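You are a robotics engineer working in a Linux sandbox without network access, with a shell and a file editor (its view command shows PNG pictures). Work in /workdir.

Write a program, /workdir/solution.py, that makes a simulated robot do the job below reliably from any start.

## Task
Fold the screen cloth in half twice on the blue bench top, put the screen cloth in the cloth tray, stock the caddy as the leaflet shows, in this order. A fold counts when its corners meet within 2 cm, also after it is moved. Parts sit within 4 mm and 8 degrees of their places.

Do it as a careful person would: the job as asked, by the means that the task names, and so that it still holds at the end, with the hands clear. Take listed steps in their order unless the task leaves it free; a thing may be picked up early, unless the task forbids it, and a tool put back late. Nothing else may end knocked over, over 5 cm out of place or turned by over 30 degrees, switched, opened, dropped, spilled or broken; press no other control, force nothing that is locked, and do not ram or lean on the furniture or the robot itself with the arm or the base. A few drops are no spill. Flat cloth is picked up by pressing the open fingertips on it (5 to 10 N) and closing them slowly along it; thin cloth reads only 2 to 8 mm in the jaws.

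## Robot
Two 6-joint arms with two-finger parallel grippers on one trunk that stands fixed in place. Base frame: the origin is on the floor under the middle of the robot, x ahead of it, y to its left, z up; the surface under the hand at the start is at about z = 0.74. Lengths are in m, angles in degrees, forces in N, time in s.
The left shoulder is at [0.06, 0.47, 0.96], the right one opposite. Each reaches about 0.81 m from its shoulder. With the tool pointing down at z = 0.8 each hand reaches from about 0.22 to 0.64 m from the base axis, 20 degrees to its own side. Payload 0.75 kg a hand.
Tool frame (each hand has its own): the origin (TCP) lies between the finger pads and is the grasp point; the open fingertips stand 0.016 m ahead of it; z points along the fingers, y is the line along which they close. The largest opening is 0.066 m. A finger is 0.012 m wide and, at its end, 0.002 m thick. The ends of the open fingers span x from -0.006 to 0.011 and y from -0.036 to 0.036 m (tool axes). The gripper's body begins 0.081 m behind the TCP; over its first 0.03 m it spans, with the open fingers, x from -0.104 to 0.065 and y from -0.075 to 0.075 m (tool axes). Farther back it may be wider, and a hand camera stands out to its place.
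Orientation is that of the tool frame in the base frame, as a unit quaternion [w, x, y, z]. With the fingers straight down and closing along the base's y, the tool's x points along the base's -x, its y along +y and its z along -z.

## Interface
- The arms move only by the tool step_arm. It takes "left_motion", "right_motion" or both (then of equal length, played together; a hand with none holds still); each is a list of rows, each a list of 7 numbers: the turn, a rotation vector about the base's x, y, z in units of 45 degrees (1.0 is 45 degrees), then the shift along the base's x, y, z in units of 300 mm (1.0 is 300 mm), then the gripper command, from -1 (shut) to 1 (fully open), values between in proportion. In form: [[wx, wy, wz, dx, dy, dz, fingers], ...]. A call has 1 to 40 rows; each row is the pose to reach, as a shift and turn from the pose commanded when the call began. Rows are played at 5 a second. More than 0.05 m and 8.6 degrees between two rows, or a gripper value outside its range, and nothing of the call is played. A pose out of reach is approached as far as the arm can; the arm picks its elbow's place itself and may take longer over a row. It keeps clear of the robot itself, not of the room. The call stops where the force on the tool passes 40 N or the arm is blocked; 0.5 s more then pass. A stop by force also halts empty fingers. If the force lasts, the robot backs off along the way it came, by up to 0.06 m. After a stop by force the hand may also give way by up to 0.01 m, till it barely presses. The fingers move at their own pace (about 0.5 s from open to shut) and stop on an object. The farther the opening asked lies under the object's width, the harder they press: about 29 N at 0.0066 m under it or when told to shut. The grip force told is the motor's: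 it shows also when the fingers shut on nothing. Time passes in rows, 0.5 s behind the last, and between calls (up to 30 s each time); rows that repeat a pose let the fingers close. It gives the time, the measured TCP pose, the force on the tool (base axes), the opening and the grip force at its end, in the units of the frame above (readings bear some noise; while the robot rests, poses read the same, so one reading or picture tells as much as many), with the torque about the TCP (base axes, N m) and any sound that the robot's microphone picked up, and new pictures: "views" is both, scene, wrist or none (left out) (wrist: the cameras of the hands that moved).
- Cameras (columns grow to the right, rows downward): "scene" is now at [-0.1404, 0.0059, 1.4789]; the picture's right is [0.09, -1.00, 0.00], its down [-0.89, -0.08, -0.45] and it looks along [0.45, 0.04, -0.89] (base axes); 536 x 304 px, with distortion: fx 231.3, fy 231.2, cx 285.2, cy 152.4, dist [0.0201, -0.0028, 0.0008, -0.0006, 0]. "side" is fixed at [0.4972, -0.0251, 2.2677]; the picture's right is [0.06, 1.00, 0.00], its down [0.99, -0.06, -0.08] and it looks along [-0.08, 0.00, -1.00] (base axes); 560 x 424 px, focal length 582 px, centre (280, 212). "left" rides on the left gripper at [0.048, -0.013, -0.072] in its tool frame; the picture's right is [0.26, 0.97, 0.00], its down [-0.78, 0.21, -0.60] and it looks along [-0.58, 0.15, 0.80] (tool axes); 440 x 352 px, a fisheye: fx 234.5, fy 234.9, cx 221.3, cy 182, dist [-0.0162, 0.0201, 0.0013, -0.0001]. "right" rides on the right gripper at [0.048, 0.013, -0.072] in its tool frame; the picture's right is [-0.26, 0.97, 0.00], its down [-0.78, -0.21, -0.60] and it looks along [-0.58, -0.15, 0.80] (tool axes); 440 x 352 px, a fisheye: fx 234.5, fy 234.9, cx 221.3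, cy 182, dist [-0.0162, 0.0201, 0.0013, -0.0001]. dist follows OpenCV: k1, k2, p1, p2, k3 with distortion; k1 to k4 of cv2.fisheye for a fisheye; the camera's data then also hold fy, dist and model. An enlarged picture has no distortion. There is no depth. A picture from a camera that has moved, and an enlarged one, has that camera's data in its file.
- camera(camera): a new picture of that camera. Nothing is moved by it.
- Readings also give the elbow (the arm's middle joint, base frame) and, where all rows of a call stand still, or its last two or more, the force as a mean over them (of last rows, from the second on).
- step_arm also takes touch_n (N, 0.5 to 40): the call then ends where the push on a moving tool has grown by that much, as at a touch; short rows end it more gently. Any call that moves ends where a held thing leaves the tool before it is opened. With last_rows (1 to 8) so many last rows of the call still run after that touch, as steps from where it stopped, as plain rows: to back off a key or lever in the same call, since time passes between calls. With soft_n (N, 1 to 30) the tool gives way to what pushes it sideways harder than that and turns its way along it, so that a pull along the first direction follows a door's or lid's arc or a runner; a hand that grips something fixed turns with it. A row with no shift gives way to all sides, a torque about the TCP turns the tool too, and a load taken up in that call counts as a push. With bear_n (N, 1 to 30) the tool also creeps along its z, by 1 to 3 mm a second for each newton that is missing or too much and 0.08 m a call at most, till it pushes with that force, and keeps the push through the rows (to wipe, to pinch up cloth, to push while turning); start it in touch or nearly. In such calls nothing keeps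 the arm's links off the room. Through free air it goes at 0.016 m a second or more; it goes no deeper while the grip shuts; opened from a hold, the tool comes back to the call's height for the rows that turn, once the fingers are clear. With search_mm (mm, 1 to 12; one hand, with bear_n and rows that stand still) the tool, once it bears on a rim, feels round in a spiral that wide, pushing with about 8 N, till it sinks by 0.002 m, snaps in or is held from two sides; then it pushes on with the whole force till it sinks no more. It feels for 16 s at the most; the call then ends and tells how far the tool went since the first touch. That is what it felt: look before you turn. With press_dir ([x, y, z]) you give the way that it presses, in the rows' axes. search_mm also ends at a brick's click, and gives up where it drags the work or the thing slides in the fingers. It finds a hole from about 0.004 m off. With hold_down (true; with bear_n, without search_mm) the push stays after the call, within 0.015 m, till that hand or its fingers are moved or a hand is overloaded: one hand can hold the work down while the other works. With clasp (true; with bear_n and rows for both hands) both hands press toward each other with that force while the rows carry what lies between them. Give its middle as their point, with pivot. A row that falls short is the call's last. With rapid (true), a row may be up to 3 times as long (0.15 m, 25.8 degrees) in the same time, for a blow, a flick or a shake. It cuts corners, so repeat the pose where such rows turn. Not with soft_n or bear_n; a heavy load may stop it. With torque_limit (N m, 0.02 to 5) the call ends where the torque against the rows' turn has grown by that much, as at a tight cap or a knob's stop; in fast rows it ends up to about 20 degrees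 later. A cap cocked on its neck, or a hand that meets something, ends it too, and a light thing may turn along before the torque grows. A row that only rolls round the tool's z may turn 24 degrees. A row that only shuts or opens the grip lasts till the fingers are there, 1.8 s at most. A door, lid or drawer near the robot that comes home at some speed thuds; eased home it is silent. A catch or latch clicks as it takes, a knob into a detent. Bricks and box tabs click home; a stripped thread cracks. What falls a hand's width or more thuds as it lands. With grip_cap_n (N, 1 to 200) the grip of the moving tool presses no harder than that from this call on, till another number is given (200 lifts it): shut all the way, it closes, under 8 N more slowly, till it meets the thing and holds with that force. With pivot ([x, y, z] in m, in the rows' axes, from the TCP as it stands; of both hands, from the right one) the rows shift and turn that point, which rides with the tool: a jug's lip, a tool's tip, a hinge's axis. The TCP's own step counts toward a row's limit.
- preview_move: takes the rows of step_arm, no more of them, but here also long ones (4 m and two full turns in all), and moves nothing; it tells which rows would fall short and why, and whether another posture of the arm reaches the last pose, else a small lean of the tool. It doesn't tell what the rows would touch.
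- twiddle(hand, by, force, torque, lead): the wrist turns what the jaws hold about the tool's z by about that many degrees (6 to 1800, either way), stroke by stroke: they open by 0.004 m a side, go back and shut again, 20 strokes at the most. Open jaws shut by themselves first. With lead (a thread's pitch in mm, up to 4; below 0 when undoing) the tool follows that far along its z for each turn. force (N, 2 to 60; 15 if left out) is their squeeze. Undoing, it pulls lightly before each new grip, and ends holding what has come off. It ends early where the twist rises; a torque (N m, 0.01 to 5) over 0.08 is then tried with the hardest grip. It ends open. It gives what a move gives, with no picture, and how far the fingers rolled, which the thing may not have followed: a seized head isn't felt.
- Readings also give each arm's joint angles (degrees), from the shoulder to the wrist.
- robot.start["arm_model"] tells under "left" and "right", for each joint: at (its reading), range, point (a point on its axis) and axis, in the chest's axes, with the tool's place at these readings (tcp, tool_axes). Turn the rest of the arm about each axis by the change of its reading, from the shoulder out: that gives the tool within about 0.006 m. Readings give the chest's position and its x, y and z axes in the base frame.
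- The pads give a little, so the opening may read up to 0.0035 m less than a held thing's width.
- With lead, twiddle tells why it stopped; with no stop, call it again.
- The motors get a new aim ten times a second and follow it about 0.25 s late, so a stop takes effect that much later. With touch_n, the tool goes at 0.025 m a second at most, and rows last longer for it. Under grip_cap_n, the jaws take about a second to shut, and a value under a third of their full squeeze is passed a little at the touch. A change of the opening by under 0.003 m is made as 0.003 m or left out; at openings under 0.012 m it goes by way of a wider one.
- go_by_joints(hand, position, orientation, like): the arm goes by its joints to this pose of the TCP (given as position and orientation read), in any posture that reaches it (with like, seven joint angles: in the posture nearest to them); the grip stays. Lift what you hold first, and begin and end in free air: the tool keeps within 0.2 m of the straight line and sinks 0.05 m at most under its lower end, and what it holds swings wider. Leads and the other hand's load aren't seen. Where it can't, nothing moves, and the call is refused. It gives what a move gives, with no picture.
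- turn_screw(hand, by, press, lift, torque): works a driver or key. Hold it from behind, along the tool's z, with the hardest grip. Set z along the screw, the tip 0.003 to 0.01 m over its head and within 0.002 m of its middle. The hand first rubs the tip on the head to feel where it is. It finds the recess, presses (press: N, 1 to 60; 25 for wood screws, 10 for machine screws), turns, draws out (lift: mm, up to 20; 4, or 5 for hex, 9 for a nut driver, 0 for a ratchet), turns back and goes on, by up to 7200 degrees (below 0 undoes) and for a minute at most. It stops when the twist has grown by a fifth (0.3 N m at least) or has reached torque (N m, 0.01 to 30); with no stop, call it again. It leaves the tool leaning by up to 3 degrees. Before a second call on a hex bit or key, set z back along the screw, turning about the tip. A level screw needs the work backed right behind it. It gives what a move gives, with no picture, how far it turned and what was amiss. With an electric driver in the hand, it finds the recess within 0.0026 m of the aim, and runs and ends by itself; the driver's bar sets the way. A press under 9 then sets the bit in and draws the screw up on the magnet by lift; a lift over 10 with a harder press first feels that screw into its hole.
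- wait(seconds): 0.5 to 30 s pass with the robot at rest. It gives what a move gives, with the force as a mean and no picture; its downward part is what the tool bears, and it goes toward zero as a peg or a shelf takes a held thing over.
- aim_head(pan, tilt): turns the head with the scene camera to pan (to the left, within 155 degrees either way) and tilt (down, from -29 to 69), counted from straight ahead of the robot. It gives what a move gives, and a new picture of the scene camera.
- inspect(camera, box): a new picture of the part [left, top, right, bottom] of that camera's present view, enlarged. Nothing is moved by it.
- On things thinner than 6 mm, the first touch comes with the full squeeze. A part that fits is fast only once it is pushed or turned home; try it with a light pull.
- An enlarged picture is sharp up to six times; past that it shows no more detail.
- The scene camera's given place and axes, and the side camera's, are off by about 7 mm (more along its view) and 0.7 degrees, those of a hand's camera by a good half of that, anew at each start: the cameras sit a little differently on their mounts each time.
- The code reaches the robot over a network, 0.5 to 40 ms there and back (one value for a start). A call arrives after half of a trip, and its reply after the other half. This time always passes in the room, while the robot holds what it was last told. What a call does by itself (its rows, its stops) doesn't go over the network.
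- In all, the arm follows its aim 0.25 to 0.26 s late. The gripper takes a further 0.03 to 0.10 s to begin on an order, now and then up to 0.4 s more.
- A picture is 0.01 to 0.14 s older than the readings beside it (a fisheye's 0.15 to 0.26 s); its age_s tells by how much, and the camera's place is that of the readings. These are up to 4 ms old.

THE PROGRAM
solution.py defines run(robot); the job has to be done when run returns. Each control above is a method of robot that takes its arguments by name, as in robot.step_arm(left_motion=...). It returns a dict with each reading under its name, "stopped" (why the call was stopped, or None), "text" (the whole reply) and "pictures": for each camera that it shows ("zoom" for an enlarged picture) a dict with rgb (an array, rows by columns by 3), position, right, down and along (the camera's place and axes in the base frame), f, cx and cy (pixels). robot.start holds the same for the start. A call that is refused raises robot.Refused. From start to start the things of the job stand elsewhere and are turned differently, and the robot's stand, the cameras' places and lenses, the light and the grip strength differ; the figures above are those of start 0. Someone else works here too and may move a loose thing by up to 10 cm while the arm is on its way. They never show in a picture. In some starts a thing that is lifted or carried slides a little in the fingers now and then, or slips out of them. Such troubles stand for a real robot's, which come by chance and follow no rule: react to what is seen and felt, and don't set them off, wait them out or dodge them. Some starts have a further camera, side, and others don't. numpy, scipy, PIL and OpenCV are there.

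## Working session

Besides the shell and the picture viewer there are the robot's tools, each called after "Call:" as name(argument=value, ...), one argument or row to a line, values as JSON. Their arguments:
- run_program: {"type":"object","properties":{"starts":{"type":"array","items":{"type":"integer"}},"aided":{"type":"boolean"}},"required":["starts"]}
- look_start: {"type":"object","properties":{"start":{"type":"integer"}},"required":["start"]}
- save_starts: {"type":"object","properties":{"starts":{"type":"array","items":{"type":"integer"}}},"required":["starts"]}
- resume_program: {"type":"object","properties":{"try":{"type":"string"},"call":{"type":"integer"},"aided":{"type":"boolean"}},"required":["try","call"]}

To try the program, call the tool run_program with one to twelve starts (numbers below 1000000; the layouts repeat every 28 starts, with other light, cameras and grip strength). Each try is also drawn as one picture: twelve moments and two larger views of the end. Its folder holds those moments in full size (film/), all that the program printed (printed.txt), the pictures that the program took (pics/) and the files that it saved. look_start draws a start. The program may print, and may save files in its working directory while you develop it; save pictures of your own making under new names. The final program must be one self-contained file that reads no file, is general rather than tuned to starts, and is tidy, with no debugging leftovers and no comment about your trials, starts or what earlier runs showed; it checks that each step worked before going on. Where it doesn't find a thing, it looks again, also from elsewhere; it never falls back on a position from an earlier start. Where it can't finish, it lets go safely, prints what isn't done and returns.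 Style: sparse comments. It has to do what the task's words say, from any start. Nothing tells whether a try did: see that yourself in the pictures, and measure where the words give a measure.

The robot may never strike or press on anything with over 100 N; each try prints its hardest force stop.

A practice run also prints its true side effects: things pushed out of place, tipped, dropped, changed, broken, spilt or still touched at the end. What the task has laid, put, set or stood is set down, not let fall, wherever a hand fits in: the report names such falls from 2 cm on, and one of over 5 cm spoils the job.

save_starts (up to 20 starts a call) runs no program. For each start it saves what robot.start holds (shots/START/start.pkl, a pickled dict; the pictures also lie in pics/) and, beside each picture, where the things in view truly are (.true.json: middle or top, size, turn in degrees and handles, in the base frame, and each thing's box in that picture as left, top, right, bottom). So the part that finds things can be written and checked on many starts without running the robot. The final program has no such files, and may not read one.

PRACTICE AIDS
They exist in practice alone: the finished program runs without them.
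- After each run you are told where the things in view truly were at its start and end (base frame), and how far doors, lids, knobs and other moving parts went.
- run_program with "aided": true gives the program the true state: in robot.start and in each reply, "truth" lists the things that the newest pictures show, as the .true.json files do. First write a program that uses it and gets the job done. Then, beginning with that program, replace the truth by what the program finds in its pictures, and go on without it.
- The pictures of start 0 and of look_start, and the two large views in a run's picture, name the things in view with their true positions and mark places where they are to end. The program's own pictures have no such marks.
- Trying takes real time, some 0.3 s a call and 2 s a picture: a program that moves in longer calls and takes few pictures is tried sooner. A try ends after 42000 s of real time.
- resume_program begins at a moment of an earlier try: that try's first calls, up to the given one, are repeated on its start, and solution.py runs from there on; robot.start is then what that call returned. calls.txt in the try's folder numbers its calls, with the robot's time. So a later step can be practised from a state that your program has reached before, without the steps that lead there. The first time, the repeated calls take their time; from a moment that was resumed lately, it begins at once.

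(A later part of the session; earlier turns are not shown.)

```bash
cd /workdir; ls; cat src/a_base.py; cat src/b_rig.py
```

```text
exp
pics
runs
shots
solution.py
src
start0
tools
v
"""Fold the screen cloth twice, lay it in its tray and stock the cleaning caddy."""
import cv2
import numpy as np
from scipy.ndimage import gaussian_filter1d
from scipy.optimize import least_squares
from scipy.spatial import cKDTree
from scipy.spatial.transform import Rotation

HANDS = ("left", "right")
BENCH = 0.74
CLOTH_Z = BENCH + 0.001
CLOTH_SIDE = 0.30
TIP = 0.016
PAD_X = 0.003
FULL_GAP = 0.066
FRICTION = 4.5
STIFFNESS = 1300
UP = np.array([0.0, 0.0, 1.0])


class Failed(Exception):
    pass


def norm(v):
    return np.linalg.norm(v, axis=-1)


def unit(v):
    v = np.asarray(v, float)
    return v / (norm(v)[..., None] + 1e-12)


def left_of(v):
    return np.stack([-v[..., 1], v[..., 0]], -1)


def cross2(a, b):
    return a[..., 0] * b[..., 1] - a[..., 1] * b[..., 0]


def bearing(v):
    return np.degrees(np.arctan2(v[..., 1], v[..., 0]))


def toward(degrees):
    return np.stack([np.cos(np.radians(degrees)), np.sin(np.radians(degrees))], -1)


def wrap(degrees):
    return (degrees + 180) % 360 - 180


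def at(xy, z):
    xy = np.asarray(xy, float)[..., :2]
    return np.concatenate([xy, np.broadcast_to(z, xy.shape[:-1])[..., None]], -1)


def turn(v):
    return cv2.Rodrigues(np.asarray(v, float))[0]


def turn_of(R):
    return Rotation.from_matrix(R).as_rotvec()


def axes(pose):
    """A pose is x, y, z, heading of the tool's -x, tilt of the fingers toward it, roll."""
    h, t, r = np.radians(pose[3:6])
    return turn([0, 0, h]) @ turn([0, -t, 0]) @ turn([r, 0, 0]) @ np.diag([-1.0, 1.0, -1.0])


def pose_of(p, R):
    h, t, r = Rotation.from_matrix(R @ np.diag([-1.0, 1.0, -1.0])).as_euler("ZYX", degrees=True)
    return np.array([*p, h, -t, r])


def raised(pose, by):
    return np.asarray(pose, float) + [0, 0, by, 0, 0, 0]


def rigid_fit(a, b):
    """Angle in degrees and shift that lay the plane points a on b."""
    a0, b0 = a - a.mean(0), b - b.mean(0)
    angle = np.degrees(np.arctan2(cross2(a0, b0).sum(), (a0 * b0).sum()))
    return angle, b.mean(0) - spun(a.mean(0), angle)


def spun(xy, degrees):
    c, s = toward(degrees)
    return np.asarray(xy) @ np.array([[c, s], [-s, c]])


class View:
    """A picture with its lens; p and R are the camera's calibrated place and axes."""

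    def __init__(self, picture, owner):
        self.owner = owner
        self.rgb = np.asarray(picture["rgb"], np.float32)
        self.f = np.array([picture["f"], picture.get("fy", picture["f"])])
        self.centre = np.array([picture["cx"], picture["cy"]])
        self.lens, self.dist = picture.get("model"), picture.get("dist")
        R = Rotation.from_matrix(np.array([picture[k] for k in ("right", "down", "along")]).T).as_matrix()
        self.given = self.p, self.R = np.array(picture["position"], float), R
        self.size = np.array(self.rgb.shape[1::-1])

    def bend(self, d):
        x, y, z = d[..., 0], d[..., 1], d[..., 2]
        if self.lens == "fisheye":
            r = np.hypot(x, y) + 1e-12
            t = np.arctan2(r, z)
            return d[..., :2] * (t * np.polyval([*self.dist[::-1], 1], t * t) / r)[..., None]
        z = np.maximum(z, 1e-3)
        a, b = x / z, y / z
        if self.dist is None:
            return np.stack([a, b], -1)
        k1, k2, p1, p2, k3 = self.dist
        r2 = np.minimum(a * a + b * b, 4)
        m = 1 + r2 * (k1 + r2 * (k2 + r2 * k3))
        return np.stack([a * m + 2 * p1 * a * b + p2 * (r2 + 2 * a * a),
                         b * m + 2 * p2 * a * b + p1 * (r2 + 2 * b * b)], -1)

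    def pixel(self, points):
        return self.centre + self.f * self.bend((np.asarray(points) - self.p) @ self.R)

    def rays(self, pixels):
        want = (np.asarray(pixels, float) - self.centre) / self.f
        guess = want.copy()
        for _ in range(8):
            if self.lens == "fisheye":
                t = norm(guess)[..., None] + 1e-12
                d = np.concatenate([guess / t * np.sin(t), np.cos(t)], -1)
            else:
                d = at(guess, 1.0)
            guess += want - self.bend(d)
        return unit(d)

    def ground(self, pixels, z):
        return meet_level(self.p, self.R, self.rays(pixels), z)

    def shows(self, pixels, margin=2):
        return ((pixels >= margin) & (pixels < self.size - 1 - margin)).all(-1)


def meet_level(p, R, rays, z):
    d = rays @ R.T
    return p[:2] + d[..., :2] * ((z - p[2]) / np.minimum(d[..., 2], -1e-3))[..., None]


def sample(image, pixels, outside=0.0):
    flat = np.asarray(pixels, np.float32).reshape(-1, 2)
    n = len(flat)
    grid = np.concatenate([flat, np.zeros((1024 - n % 1024, 2), np.float32)]).reshape(-1, 1024, 2)
    out = cv2.remap(image, grid, None, cv2.INTER_LINEAR, borderValue=(outside,) * 4)
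    return out.reshape((-1,) + image.shape[2:])[:n].reshape(pixels.shape[:-1] + image.shape[2:])


def blur(image, sigma):
    return cv2.GaussianBlur(np.asarray(image, np.float32), (0, 0), sigma)


def disc(radius):
    return cv2.getStructuringElement(cv2.MORPH_ELLIPSE, (2 * radius + 1,) * 2)


def grown(mask, radius):
    change = cv2.dilate if radius > 0 else cv2.erode
    return change(mask.astype(np.uint8), disc(abs(radius))) > 0


class Arm:
    JOINTS = [0, 1, 3, 4, 5, 6]
    PLAY = np.radians([0.15, 0.85, 0.4, 0.12, 0.28, 0.1])
    REACH = 0.592

    def __init__(self, start, hand):
        model, chest = start["arm_model"][hand], np.array(start["chest position"])
        self.home = np.radians(model["at"])[self.JOINTS]
        self.range = np.radians(model["range"])[self.JOINTS]
        self.points = np.array(model["point"])[self.JOINTS] + chest
        self.dirs = unit(np.array(model["axis"])[self.JOINTS])
        self.tcp = np.array(model["tcp"]) + chest
        self.tool = Rotation.from_matrix(np.array(model["tool_axes"]).T).as_matrix()
        self.shoulder = self.points[1]
        self.hand_length = norm(self.tcp - self.points[4])
        self.slack = np.zeros(6)
        self.order = float(np.clip(start[hand + "_finger_gap"], 0, FULL_GAP))

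    def chain(self, q):
        R, t, points, dirs = np.eye(3), np.zeros(3), [], []
        for point, axis, angle in zip(self.points, self.dirs, q - self.home):
            points.append(R @ point + t)
            dirs.append(R @ axis)
            Q = turn(dirs[-1] * angle)
            R, t = Q @ R, Q @ (t - points[-1]) + points[-1]
        return R @ self.tcp + t, R @ self.tool, np.array(points), np.array(dirs)

    def forward(self, q):
        return self.chain(q)[:2]

    def inverse(self, p, R, q):
        wrist = p - R[:, 2] * self.hand_length - self.shoulder
        p = p - unit(wrist) * max(0.0, norm(wrist) - self.REACH - 0.009)
        for _ in range(40):
            here, now, points, dirs = self.chain(q)
            miss = np.r_[p - here, turn_of(R @ now.T)]
            if np.abs(miss).max() < 2e-5:
                break
            J = np.c_[np.cross(dirs, here - points), dirs].T
            step = np.linalg.solve(J.T @ J + 1e-6 * np.eye(6), J.T @ miss)
            q = q + step / max(1.0, np.abs(step).max() / 0.3)
        return q

    def stretch(self, pose):
        return norm(pose[:3] - axes(pose)[:, 2] * self.hand_length - self.shoulder)

    def outward(self, xy):
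        return bearing(np.asarray(xy)[..., :2] - self.shoulder[:2])

    def unwound(self, pose):
        """The same pose, its heading counted the way that the wrist can roll to it."""
        pose = np.array(pose, float)
        out = self.outward(pose)
        pose[3] = out + wrap(pose[3] - out)
        return pose


class Calibration:
    """Errors of the scene camera, the joints and the hand cameras, fitted to all that was seen."""
    SPAN = {"scene": slice(0, 6), "left": slice(6, 21), "right": slice(21, 36)}
    HAND_SPREAD = np.r_[[0.005] * 3, np.radians([0.4] * 3 + [1.5, 1, 1, 3, 3, 2]), [0.008] * 3]
    SPREAD = np.r_[[0.009] * 3, np.radians([0.7] * 3), HAND_SPREAD, HAND_SPREAD]

    def __init__(self, arms):
        self.arms, self.x, self.terms = arms, np.zeros(36), []

    def joint_error(self, hand, x=None):
        x = (self.x if x is None else x)[self.SPAN[hand]]
        arm = self.arms[hand]
        return x[6:12], x[12:] + arm.tcp - arm.forward(arm.home + x[6:12])[0]

    def carried(self, hand, q, p, R, x=None):
        """Where something truly is that the readings at joints q put at p, R."""
        offset, shift = self.joint_error(hand, x)
        (a, A), (b, B) = self.arms[hand].forward(q), self.arms[hand].forward(q + offset)
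        return B @ A.T @ (p - a) + b + shift, B @ A.T @ R

    def mounted(self, view, x):
        (p, R), error = view.given, x[self.SPAN[view.owner]]
        return p + R @ error[:3], R @ turn(error[3:6])

    def camera(self, view, x):
        p, R = self.mounted(view, x)
        return (p, R) if view.owner == "scene" else self.carried(view.owner, view.q, p, R, x)

    def place(self, view):
        view.p, view.R = self.camera(view, self.x)
        if view.owner != "scene":
            view.tool = self.carried(view.owner, view.q, *view.read_tool)
        return view

    def add_tips(self, view, tips, pixels):
        p, R = view.read_tool
        points, rays = p + tips @ R.T, view.rays(pixels)

        def miss(x):
            c, C = self.mounted(view, x)
            return np.cross(unit((points - c) @ C), rays)[:, :2].ravel() / 0.004
        self.terms.append(((view.owner,), miss))

    def add_shared(self, view, pixels, scene, scene_pixels, z, spread, across=None):
        """Points on a level that both views show; with across, only that direction is known."""
        rays, scene_rays = view.rays(pixels), scene.rays(scene_pixels)

        def miss(x):
            d = meet_level(*self.camera(view, x), rays, z) - meet_level(*self.camera(scene, x), scene_rays, z)
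            return (d.ravel() if across is None else (d * across).sum(1)) / spread
        self.terms.append(((view.owner, "scene"), miss))

    def add_pattern(self, view, pixels, pattern, z, spread):
        rays = view.rays(pixels)

        def miss(x):
            seen = meet_level(*self.camera(view, x), rays, z)
            angle, shift = rigid_fit(pattern, seen)
            return (spun(pattern, angle) + shift - seen).ravel() / spread
        self.terms.append(((view.owner,), miss))

    def add_touch(self, hand, q, tip, z):
        self.terms.append(((hand,), lambda x: (self.carried(hand, q, tip, np.eye(3), x)[0][2:] - z) / 0.0015))

    def solve(self, rounds=4):
        for _ in range(rounds):
            H, g = np.eye(36), self.x / self.SPREAD
            for owners, miss in self.terms:
                r = miss(self.x)
                J = np.zeros((len(r), 36))
                for i in np.concatenate([np.arange(36)[self.SPAN[o]] for o in owners]):
                    x = self.x.copy()
                    x[i] += 1e-3 * self.SPREAD[i]
                    J[:, i] = (miss(x) - r) / 1e-3
                w = 1 / (1 + (r / 1.5) ** 2)
                H, g = H + J.T @ (J * w[:, None]), g + J.T @ (r * w)
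            self.x = self.x - np.linalg.solve(H, g) * self.SPREAD


class Rig:
    """The robot in calibrated poses, with the play of its joints taken up."""

    def __init__(self, robot):
        self.robot, self.reading = robot, dict(robot.start)
        self.arms = {hand: Arm(robot.start, hand) for hand in HANDS}
        self.calibration = Calibration(self.arms)
        self.whole = View(robot.start["pictures"]["scene"], "scene")

    def note(self, reply):
        self.reading.update(reply)
        return reply

    def read_tool(self, hand):
        w, x, y, z = self.reading[hand + "_orientation"]
        return np.array(self.reading[hand + "_position"]), Rotation.from_quat([x, y, z, w]).as_matrix()

    def joints(self, hand):
        rough = np.radians(self.reading[hand + "_joint angles"])[Arm.JOINTS]
        return self.arms[hand].inverse(*self.read_tool(hand), rough)

    def pose(self, hand):
        true = self.calibration.carried(hand, self.joints(hand), *self.read_tool(hand))
        return self.arms[hand].unwound(pose_of(*true))

    def gap(self, hand):
        return self.reading[hand + "_finger_gap"]

    def aim_head(self, pan, tilt):
        self.whole = View(self.note(self.robot.aim_head(pan=pan, tilt=tilt))["pictures"]["scene"], "scene")

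    def scene(self):
        self.whole = View(self.robot.camera(camera="scene")["pictures"]["scene"], "scene")
        return self.calibration.place(self.whole)

    def zoom(self, points):
        """An enlarged scene picture that holds these points."""
        pixels = self.calibration.place(self.whole).pixel(np.reshape(points, (-1, 3)))
        size = self.whole.size
        half = size / 2 * np.clip(((np.ptp(pixels, axis=0) + 6) / size).max(), 1 / 6, 1)
        middle = np.clip((pixels.min(0) + pixels.max(0)) / 2, half, size - half)
        box = [int(v) for v in np.r_[middle - half, middle + half]]
        return self.calibration.place(View(self.robot.inspect(camera="scene", box=box)["pictures"]["zoom"], "scene"))

    def wrist(self, hand):
        view = View(self.robot.camera(camera=hand)["pictures"][hand], hand)
        view.q, view.read_tool, view.gap = self.joints(hand), self.read_tool(hand), self.gap(hand)
        return self.calibration.place(view)

    def move(self, paths, gaps=None, pace=0.03, rest=1, **options):
        """Leads each hand through its poses, all in step; False if the way was cut short."""
        paths = {h: np.array([self.pose(h)] + [self.arms[h].unwound(p) for p in np.reshape(path, (-1, 6))])
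                 for h, path in paths.items()}
        length = np.max([np.maximum(norm(np.diff(p[:, :3], axis=0)) / pace, norm(np.diff(p[:, 3:], axis=0)) / 5.5)
                         for p in paths.values()], axis=0)
        marks = np.concatenate([k + np.linspace(0, 1, int(n) + 2)[1:] for k, n in enumerate(length)])
        marks = np.r_[marks, [marks[-1]] * rest]
        for hand, gap in (gaps or {}).items():
            self.arms[hand].order = gap
        for part in np.array_split(marks, (len(marks) + 39) // 40):
            motions, aims = {}, {}
            for hand, path in paths.items():
                poses = np.array([np.interp(part, np.arange(len(path)), column) for column in path.T]).T
                motions[hand + "_motion"], aims[hand] = self.rows(hand, poses)
            reply = self.note(self.robot.step_arm(**motions, **options))
            for hand, aim in aims.items():
                self.arms[hand].slack = np.clip(aim - self.joints(hand), -Arm.PLAY, Arm.PLAY)
            if reply["stopped"]:
                return False
        return True

    def rows(self, hand, poses):
        arm, q, rows = self.arms[hand], self.joints(hand), []
        offset, shift = self.calibration.joint_error(hand)
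        slack = arm.slack
        p0, R0 = arm.forward(q + slack)
        step = np.zeros(6)
        for pose in poses:
            q_next = arm.inverse(pose[:3] - shift, axes(pose), q + offset) - offset
            slack, q = np.clip(slack + 8 * (q_next - q), -Arm.PLAY, Arm.PLAY), q_next
            p, R = arm.forward(q + slack)
            want = np.r_[turn_of(R @ R0.T), p - p0]
            change = np.r_[turn_of(turn(want[:3]) @ turn(step[:3]).T), want[3:] - step[3:]]
            change /= max(1.0, norm(change[:3]) / np.radians(8.4), norm(change[3:]) / 0.049)
            step = np.r_[turn_of(turn(change[:3]) @ turn(step[:3])), step[3:] + change[3:]]
            rows.append([*(step[:3] / (np.pi / 4)).tolist(), *(step[3:] / 0.3).tolist(), self.jaws(arm.order)])
        return rows, q + slack

    @staticmethod
    def jaws(gap):
        return float(np.clip(2 * gap / FULL_GAP - 1, -1, 1))

    def settle(self, goals, within=0.0015, tries=4, **options):
        for _ in range(tries):
            off = {h: goal for h, goal in goals.items() if self.miss(h, goal) > within}
            if not off:
                break
            if not self.move(off, pace=0.012, **options):
                return False
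        return True

    def push(self, steps, **options):
        """Plain rows of turn (degrees), shift and opening, which keep whatever the hand bears on."""
        motions, aims = {}, {}
        for hand, rows in steps.items():
            arm, q, rows = self.arms[hand], self.joints(hand), np.reshape(rows, (-1, 7))
            motions[hand + "_motion"] = [[*(r[:3] / 45).tolist(), *(r[3:6] / 0.3).tolist(), self.jaws(r[6])] for r in rows]
            p, R = arm.forward(q + arm.slack)
            aims[hand] = arm.inverse(p + rows[-1, 3:6], turn(np.radians(rows[-1, :3])) @ R, q + arm.slack)
            arm.order = rows[-1, 6]
        stopped = self.note(self.robot.step_arm(**motions, **options))["stopped"]
        for hand, aim in aims.items():
            self.arms[hand].slack = (aim - self.joints(hand)) * ("force" not in (stopped or ""))
        return not stopped

    def press(self, goals, force=6.0):
        """Lowers the hands till they bear on what lies under them; True if all do."""
        falling = dict(goals)
        for _ in range(14):
            before, steps = {h: self.pose(h) for h in falling}, {}
            for hand, goal in falling.items():
                missing = FRICTION + force - self.reading[hand + "_force"][2]
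                step = np.clip(before[hand][2] - goal[2], 0, 0.012) + np.clip(missing / STIFFNESS, 0.001, 0.003)
                level = np.degrees(turn_of(axes(goal) @ axes(before[hand]).T)) * [0.5, 0.5, 0]
                steps[hand] = [*np.clip(level, -0.5, 0.5), 0, 0, -step, self.arms[hand].order]
            if not self.push(steps):
                return False
            for hand, row in steps.items():
                stalled = before[hand][2] - self.pose(hand)[2] < -0.6 * row[5]
                if stalled and self.reading[hand + "_force"][2] > FRICTION + force - 1:
                    del falling[hand]
            if not falling:
                return True
        return False

    def miss(self, hand, goal):
        pose = self.pose(hand)
        return max(norm(pose[:3] - goal[:3]), 0.08 * norm(turn_of(axes(goal) @ axes(pose).T)))

    def grip(self, gaps, rows=1, rest=0, **options):
        motions = {}
        for hand, gap in gaps.items():
            steps = np.r_[np.linspace(self.arms[hand].order, gap, rows + 1)[1:], [gap] * rest]
            motions[hand + "_motion"] = [[0.0] * 6 + [self.jaws(g)] for g in steps]
            self.arms[hand].order = gap
        return self.note(self.robot.step_arm(**motions, **options))
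```

```bash
cd /workdir; cat src/c_see.py; cat exp/dbg.py; cat exp/com.py
```

```text
FINGER_RIM = np.array([[0.0108, 0.0068, 0.005], [0.0082, 0.0005, TIP], [-0.0023, 0.0, TIP], [-0.0062, 0.001, 0.005]])


def find_tips(views):
    """The outer corners of the two open fingertips: tool points and their pixels."""
    view = views[-1]
    (p, R), (c, C) = view.read_tool, view.given
    light = blur(np.log(np.max([v.rgb.max(2) for v in views], axis=0) + 20), 0.7)
    shifts = np.stack(np.meshgrid(*[np.arange(-24, 24.1, 0.5)] * 2), -1).reshape(-1, 2)
    tips, pixels = [], []
    for side in (-1, 1):
        rim = (FINGER_RIM + [0, view.gap / 2, 0]) * [1, side, 1]
        rim_pixels = view.centre + view.f * view.bend((p + rim @ R.T - c) @ C)
        score = 0
        for a, b in zip(rim_pixels[:-1], rim_pixels[1:]):
            out = left_of(unit(b - a)) * -np.sign(cross2(b - a, rim_pixels.mean(0) - a))
            line = np.linspace(a, b, 10)[1:-1] + shifts[:, None]
            score = score + np.minimum(sample(light, line + 1.2 * out) - sample(light, line - 1.2 * out), 0.8).mean(1)
        if score.max() < 0.8:
            return None
        tips.append(rim[1])
        pixels.append(rim_pixels[1] + shifts[score.argmax()])
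    return np.array(tips), np.array(pixels)


def yellow(rgb):
    r, g, b = np.moveaxis(rgb, -1, 0)
    return (g - b > 0.2 * g + 12) & (g > 0.64 * r) & (g < 1.08 * r) & (r > 0.42 * np.percentile(r, 97))


def blue(rgb):
    r, g, b = np.moveaxis(rgb, -1, 0)
    return (b - r > 0.3 * b + 6) & (b > 1.1 * g) & (g > 1.1 * r)


def largest(mask):
    count, labels, stats, _ = cv2.connectedComponentsWithStats(mask.astype(np.uint8))
    return labels == 1 + stats[1:, cv2.CC_STAT_AREA].argmax() if count > 1 else np.zeros_like(mask, bool)


def cloth_rim(view, mask=None):
    """Pixels where the cloth borders on the bench, and their outward directions."""
    rgb = blur(view.rgb, 0.8)
    mask = largest(yellow(rgb)) if mask is None else mask
    contours = cv2.findContours(mask.astype(np.uint8), cv2.RETR_EXTERNAL, cv2.CHAIN_APPROX_NONE)[0]
    if not contours:
        return np.zeros((0, 2)), np.zeros((0, 2))
    rim = gaussian_filter1d(max(contours, key=len)[:, 0].astype(float), 1.5, axis=0, mode="wrap")
    out = left_of(unit(np.roll(rim, -3, 0) - np.roll(rim, 3, 0)))
    steps = np.arange(-4, 4.1, 0.25)
    across = sample(rgb[..., 0] - rgb[..., 2], rim[:, None] + out[:, None] * steps[:, None])
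    inner, outer = across[:, :4].mean(1, keepdims=True), across[:, -4:].mean(1, keepdims=True)
    share = np.clip((across - outer) / np.maximum(inner - outer, 1), 0, 1).mean(1)
    good = (sample(blue(rgb).astype(np.float32), rim + 4 * out) > 0.9) & view.shows(rim, 6)
    return (rim + out * (8.25 * share - 4.125)[:, None])[good], out[good]


def rim_on_bench(view, pixels, out):
    points = view.ground(pixels, CLOTH_Z)
    along = unit(view.ground(pixels + left_of(out), CLOTH_Z) - points)
    normals = left_of(along)
    return points, normals * np.sign((normals * (view.ground(pixels + out, CLOTH_Z) - points)).sum(1))[:, None]


def match_rim(rig, view, scene):
    """Ties a hand camera to the scene camera by the cloth's rim; False if they do not agree."""
    calibration = rig.calibration
    scene_pixels, scene_out = cloth_rim(scene)
    pixels, out = cloth_rim(view)
    if min(len(pixels), len(scene_pixels)) < 60:
        return False
    known, known_normals = rim_on_bench(calibration.place(scene), scene_pixels, scene_out)
    keep = np.linspace(0, len(pixels) - 1, 60).astype(int)
    pixels, out = pixels[keep], out[keep]
    tree = cKDTree(np.c_[known, 0.04 * known_normals])
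    before = calibration.x.copy(), list(calibration.terms)
    for reach, spread in ((0.06, 0.02), (0.025, 0.008), (0.012, 0.003)):
        points, normals = rim_on_bench(calibration.place(view), pixels, out)
        distance, nearest = tree.query(np.c_[points, 0.04 * normals])
        good = distance < reach
        if good.sum() < 20:
            calibration.x, calibration.terms = before
            return False
        calibration.terms = list(before[1])
        calibration.add_shared(view, pixels[good], scene, scene_pixels[nearest[good]], CLOTH_Z, spread,
                               known_normals[nearest[good]])
        calibration.solve(2)
    calibration.place(scene)
    return True


def quad_corners(points, normals):
    """Corners, anticlockwise, of the four-sided rim; None if a side is missing."""
    if len(points) < 40:
        return None
    angle = np.degrees(np.angle(np.exp(4j * np.radians(bearing(normals))).sum())) / 4
    sides = []
    for out in toward(angle + np.array([0, 90, 180, 270])):
        side = points[normals @ out > 0.85]
        if len(side) < 8:
            return None
        sides.append((out, side[np.abs(side @ out - np.median(side @ out)) < 0.02]))
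    corners = []
    for pair in zip(sides, sides[1:] + sides[:1]):
        corner = sum(out * np.median(side @ out) for out, side in pair)
        for _ in range(2):
            lines = []
            for out, side in pair:
                if len(side) < 5:
                    return None
                far = norm(side - corner)
                near = side[far < max(0.07, 2.5 * far.min())].astype(np.float32)
                dx, dy, x, y = cv2.fitLine(near if len(near) > 4 else side.astype(np.float32), cv2.DIST_L1, 0, 1e-4, 1e-3)[:, 0]
                lines.append(([-dy, dx], dx * y - dy * x))
            corner = np.linalg.lstsq(*map(np.array, zip(*lines)), rcond=None)[0]
        corners.append(corner)
    return np.array(corners, float)


import os,time,pickle
np.set_printoptions(precision=4,suppress=True,linewidth=200)
_LOG=open('log.txt','w',buffering=1)
def log(*a): print(*a,file=_LOG)
START=int(os.getcwd().split('start')[-1].split('_')[0]); K=START//28
class Spy:
    def __init__(s,rb): s.rb=rb; s.start=rb.start; s.Refused=rb.Refused; s.T={t['name']:t for t in rb.start.get('truth',[])}; s.T0=dict(s.T); s.n=0
    def __getattr__(s,n):
        def f(**k):
            r=getattr(s.rb,n)(**k); s.n+=1
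            for t in r.get('truth',[]) or []: s.T[t['name']]=t
            if r.get('stopped'): log('STOP call',s.n,r['stopped'])
            return r
        return f
def st(rig,tag,*hs):
    for h in hs or HANDS: log(tag,'#',rig.robot.n,h,rig.pose(h).round(3),'gap',rig.gap(h),'F',rig.reading[h+'_force'],rig.reading[h+'_grip_force'])
def tc(rig): return np.array(rig.robot.T['screen cloth']['own_corners'])

_push=Rig.push
def _p(self,steps,**k):
    r=_push(self,steps,**k)
    for h,p in steps.items():
        if np.size(p)==7: log('  step',h,'%.1f got %.1f roll %.1f'%(p[5]*1000,(self.pose(h)[2]-0.74)*1000,self.pose(h)[5]),self.reading[h+'_force'])
    return r
Rig.push=_p
PARK={'left':np.array([0.35,0.52,1.04,0,0,0]),'right':np.array([0.32,-0.6,1.04,0,0,0])}
def box(c,r,z=0.74): return at(np.asarray(c)[:2]+np.array([[r,r],[r,-r],[-r,r],[-r,-r]]),z)
def corners_now(rig,scene):
    rig.calibration.place(scene); return quad_corners(*rim_on_bench(scene,*cloth_rim(scene)))
def tip_pose(xy,z,heading,tilt=0,lean=(0,0)):
    R=turn([*np.radians(lean),0])@axes([0,0,0,heading,tilt,0]); return pose_of(at(xy,z+0.005*abs(np.sin(np.radians(tilt))))-R@[PAD_X,0,TIP],R)
def prepare(rig):
    rig.move(PARK,{h:FULL_GAP for h in HANDS},pace=0.04); rig.aim_head(0,50)
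    c=np.array(rig.robot.T0['screen cloth']['centre'][:2]); scene=rig.zoom(box(c,0.19)); V={h:[] for h in HANDS}
    for side,z,tw in((0.17,0.97,-25),(0.15,0.90,30)):
        g={}
        for h,s in(('left',1),('right',-1)):
            a=rig.arms[h]; xy=np.array([c[0]-0.08,c[1]+s*side]); d=xy-a.shoulder[:2]; xy=a.shoulder[:2]+unit(d)*min(norm(d),0.55)
            g[h]=np.array([*xy,z,bearing(c-xy)+s*tw,0,0])
        rig.move(g,rest=3,pace=0.04)
        for h in HANDS: V[h].append(rig.wrist(h))
    for h in HANDS:
        rig.calibration.add_tips(V[h][-1],*find_tips(V[h]))
        for v in V[h]: log(h,match_rim(rig,v,scene))
    C=corners_now(rig,scene); T=tc(rig)[:,:2]
    log('corner err',np.array([C[norm(C-t).argmin()]-t for t in T]).ravel()*1000)
    return scene,np.array([C[norm(C-t).argmin()] for t in T])
def touch(rig,poses,gap,force=6):
    rig.move({h:raised(p,0.045) for h,p in poses.items()},{h:gap for h in poses})
    rig.move({h:raised(p,0.013) for h,p in poses.items()},pace=0.012)
    rig.press(poses,force); st(rig,'bear',*poses)
    for h in poses: log('err',(rig.pose(h)-poses[h])*[1e3,1e3,1e3,1,1,1])
def pinch(rig,poses,gap,force=7,rows=5,**opt):
    touch(rig,poses,gap,force)
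    for i in range(3):
        if not rig.grip({h:0.0 for h in poses},rows=rows,rest=2,grip_cap_n=20)['stopped']: break
        rows=1; rig.press(poses,force)
    st(rig,'shut',*poses)
def shot(rig,tag,c,r,z=0.75):
    v=rig.zoom(box(c,r,z)); cv2.imwrite('s_%s.png'%tag,v.rgb[...,::-1].astype(np.uint8)); return v
def wshot(rig,tag,h):
    v=rig.wrist(h); cv2.imwrite('s_%s.png'%tag,v.rgb[...,::-1].astype(np.uint8)); return v

def errs(rig):
    T=tc(rig); return ' '.join('%s:%s'%(f'{i}{j}',((T[i]-T[j])*1000).round()) for i,j in((0,3),(1,2),(0,1),(3,2)))
def lay(rig,f,line,s,L=0.15,top=0.175):
    start=line-s*(L-0.005)
    rig.move(f(start-s*0.02,BENCH+top),pace=0.02,rest=4)
    P=[f(start+s*d,BENCH+z) for d,z in((0,L+0.005),(0.03,L-0.025),(L*0.55,L*0.5),(L-0.02,0.025),(L,0.012))]
    rig.move({h:[p[h] for p in P] for h in P[0]},pace=0.012)
def fold1(rig,C,gap=0.05,c=None,back=True):
    Lm,Rm=(C[0]+C[3])/2,(C[1]+C[2])/2; e=unit(Rm-Lm); s=left_of(e); mid=(Lm+Rm)/2; span=norm(Rm-Lm)-2*0.018
    def both(mid,z): return {h:tip_pose(mid+e*sg*span/2,z,bearing(-e*sg)) for h,sg in(('left',-1),('right',1))}
    P=both(mid,CLOTH_Z); rig.move({h:raised(p,0.13) for h,p in P.items()})
    pinch(rig,P,gap,rows=6)
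    rig.move(both(mid,BENCH+0.175),pace=0.015); st(rig,'lift')
    d=-s if back else s
    lay(rig,both,c+d*0.075,d)
    rig.grip({h:gap for h in HANDS},rows=3,grip_cap_n=200)
    rig.move({h:raised(rig.pose(h),0.14) for h in HANDS})
    shot(rig,'c',c,0.17); print('fold1',errs(rig))
def sweep(rig,h,out,gap,share,roll,rows=8,pre=0,end=0,cap=20):
    axis=at(left_of(out),0); M=[]
    for k in np.r_[np.linspace(0,1,rows+1)[1:],1,1]:
        w=axis*roll*k; d=at(-out*(share*(gap-end)/2*k+pre*min(1,3*k)),0)-np.cross(np.radians(w),[0,0,-TIP])
        M.append([*w,*d,gap+(end-gap)*k])
    return rig.push({h:M},grip_cap_n=cap)
def fold1r(rig,C,c,rot,sign,gap=0.05):
    Lm,Rm=(C[0]+C[3])/2,(C[1]+C[2])/2; e=unit(Rm-Lm); mid=(Lm+Rm)/2; span=norm(Rm-Lm)-2*0.018
    def both(mid,z,e): return {h:tip_pose(mid+e*sg*span/2,z,bearing(-e*sg)) for h,sg in(('left',-1),('right',1))}
    P=both(mid,CLOTH_Z,e); rig.move({h:raised(p,0.13) for h,p in P.items()})
    pinch(rig,P,gap,rows=6)
    rig.move(both(mid,BENCH+0.175,e),pace=0.015); st(rig,'lift')
    e2=spun(e,rot); d=left_of(e2)*sign
    rig.move({h:[both(mid+(c-d*0.09-mid)*k,BENCH+0.175,spun(e,rot*k))[h] for k in np.linspace(0,1,6)[1:]] for h in HANDS},pace=0.02)
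    lay(rig,lambda m,z:both(m,z,e2),c+d*0.075,d)
    rig.grip({h:gap for h in HANDS},rows=3,grip_cap_n=200)
    rig.move({h:raised(rig.pose(h),0.14) for h in HANDS})
    rig.move({'right':[rig.pose('right')+[0,-0.15,0.1,0,0,0],PARK['right']]},pace=0.04)
    shot(rig,'c',c,0.17); print('fold1',errs(rig)[:36]); return d
def lean_to(u,deg): return left_of(u)*deg

def edge_pinch(rig,h,pa,out,gap,roll=2,pre=0.010,force=6,rows=8):
    rig.move({h:raised(pa,0.08)},{h:gap}); touch(rig,{h:pa},gap,force); p0=rig.pose(h)
    if not sweep(rig,h,out,gap,1,roll,rows,pre=pre): rig.grip({h:0},rest=2)
    st(rig,'shut',h); sh=(p0-rig.pose(h))[:2]@out*1000; log('shift %.1f'%sh); return sh
def rel(rig,u,v):
    T=tc(rig); return ' '.join('(%.0f %.0f %.0f)'%tuple(1000*np.array([(t-T[0])[:2]@u,(t-T[0])[:2]@v,t[2]-0.741])) for t in T[[3,2,1]])+' max %.0f'%(1000*norm(T[:,None]-T).max())
```

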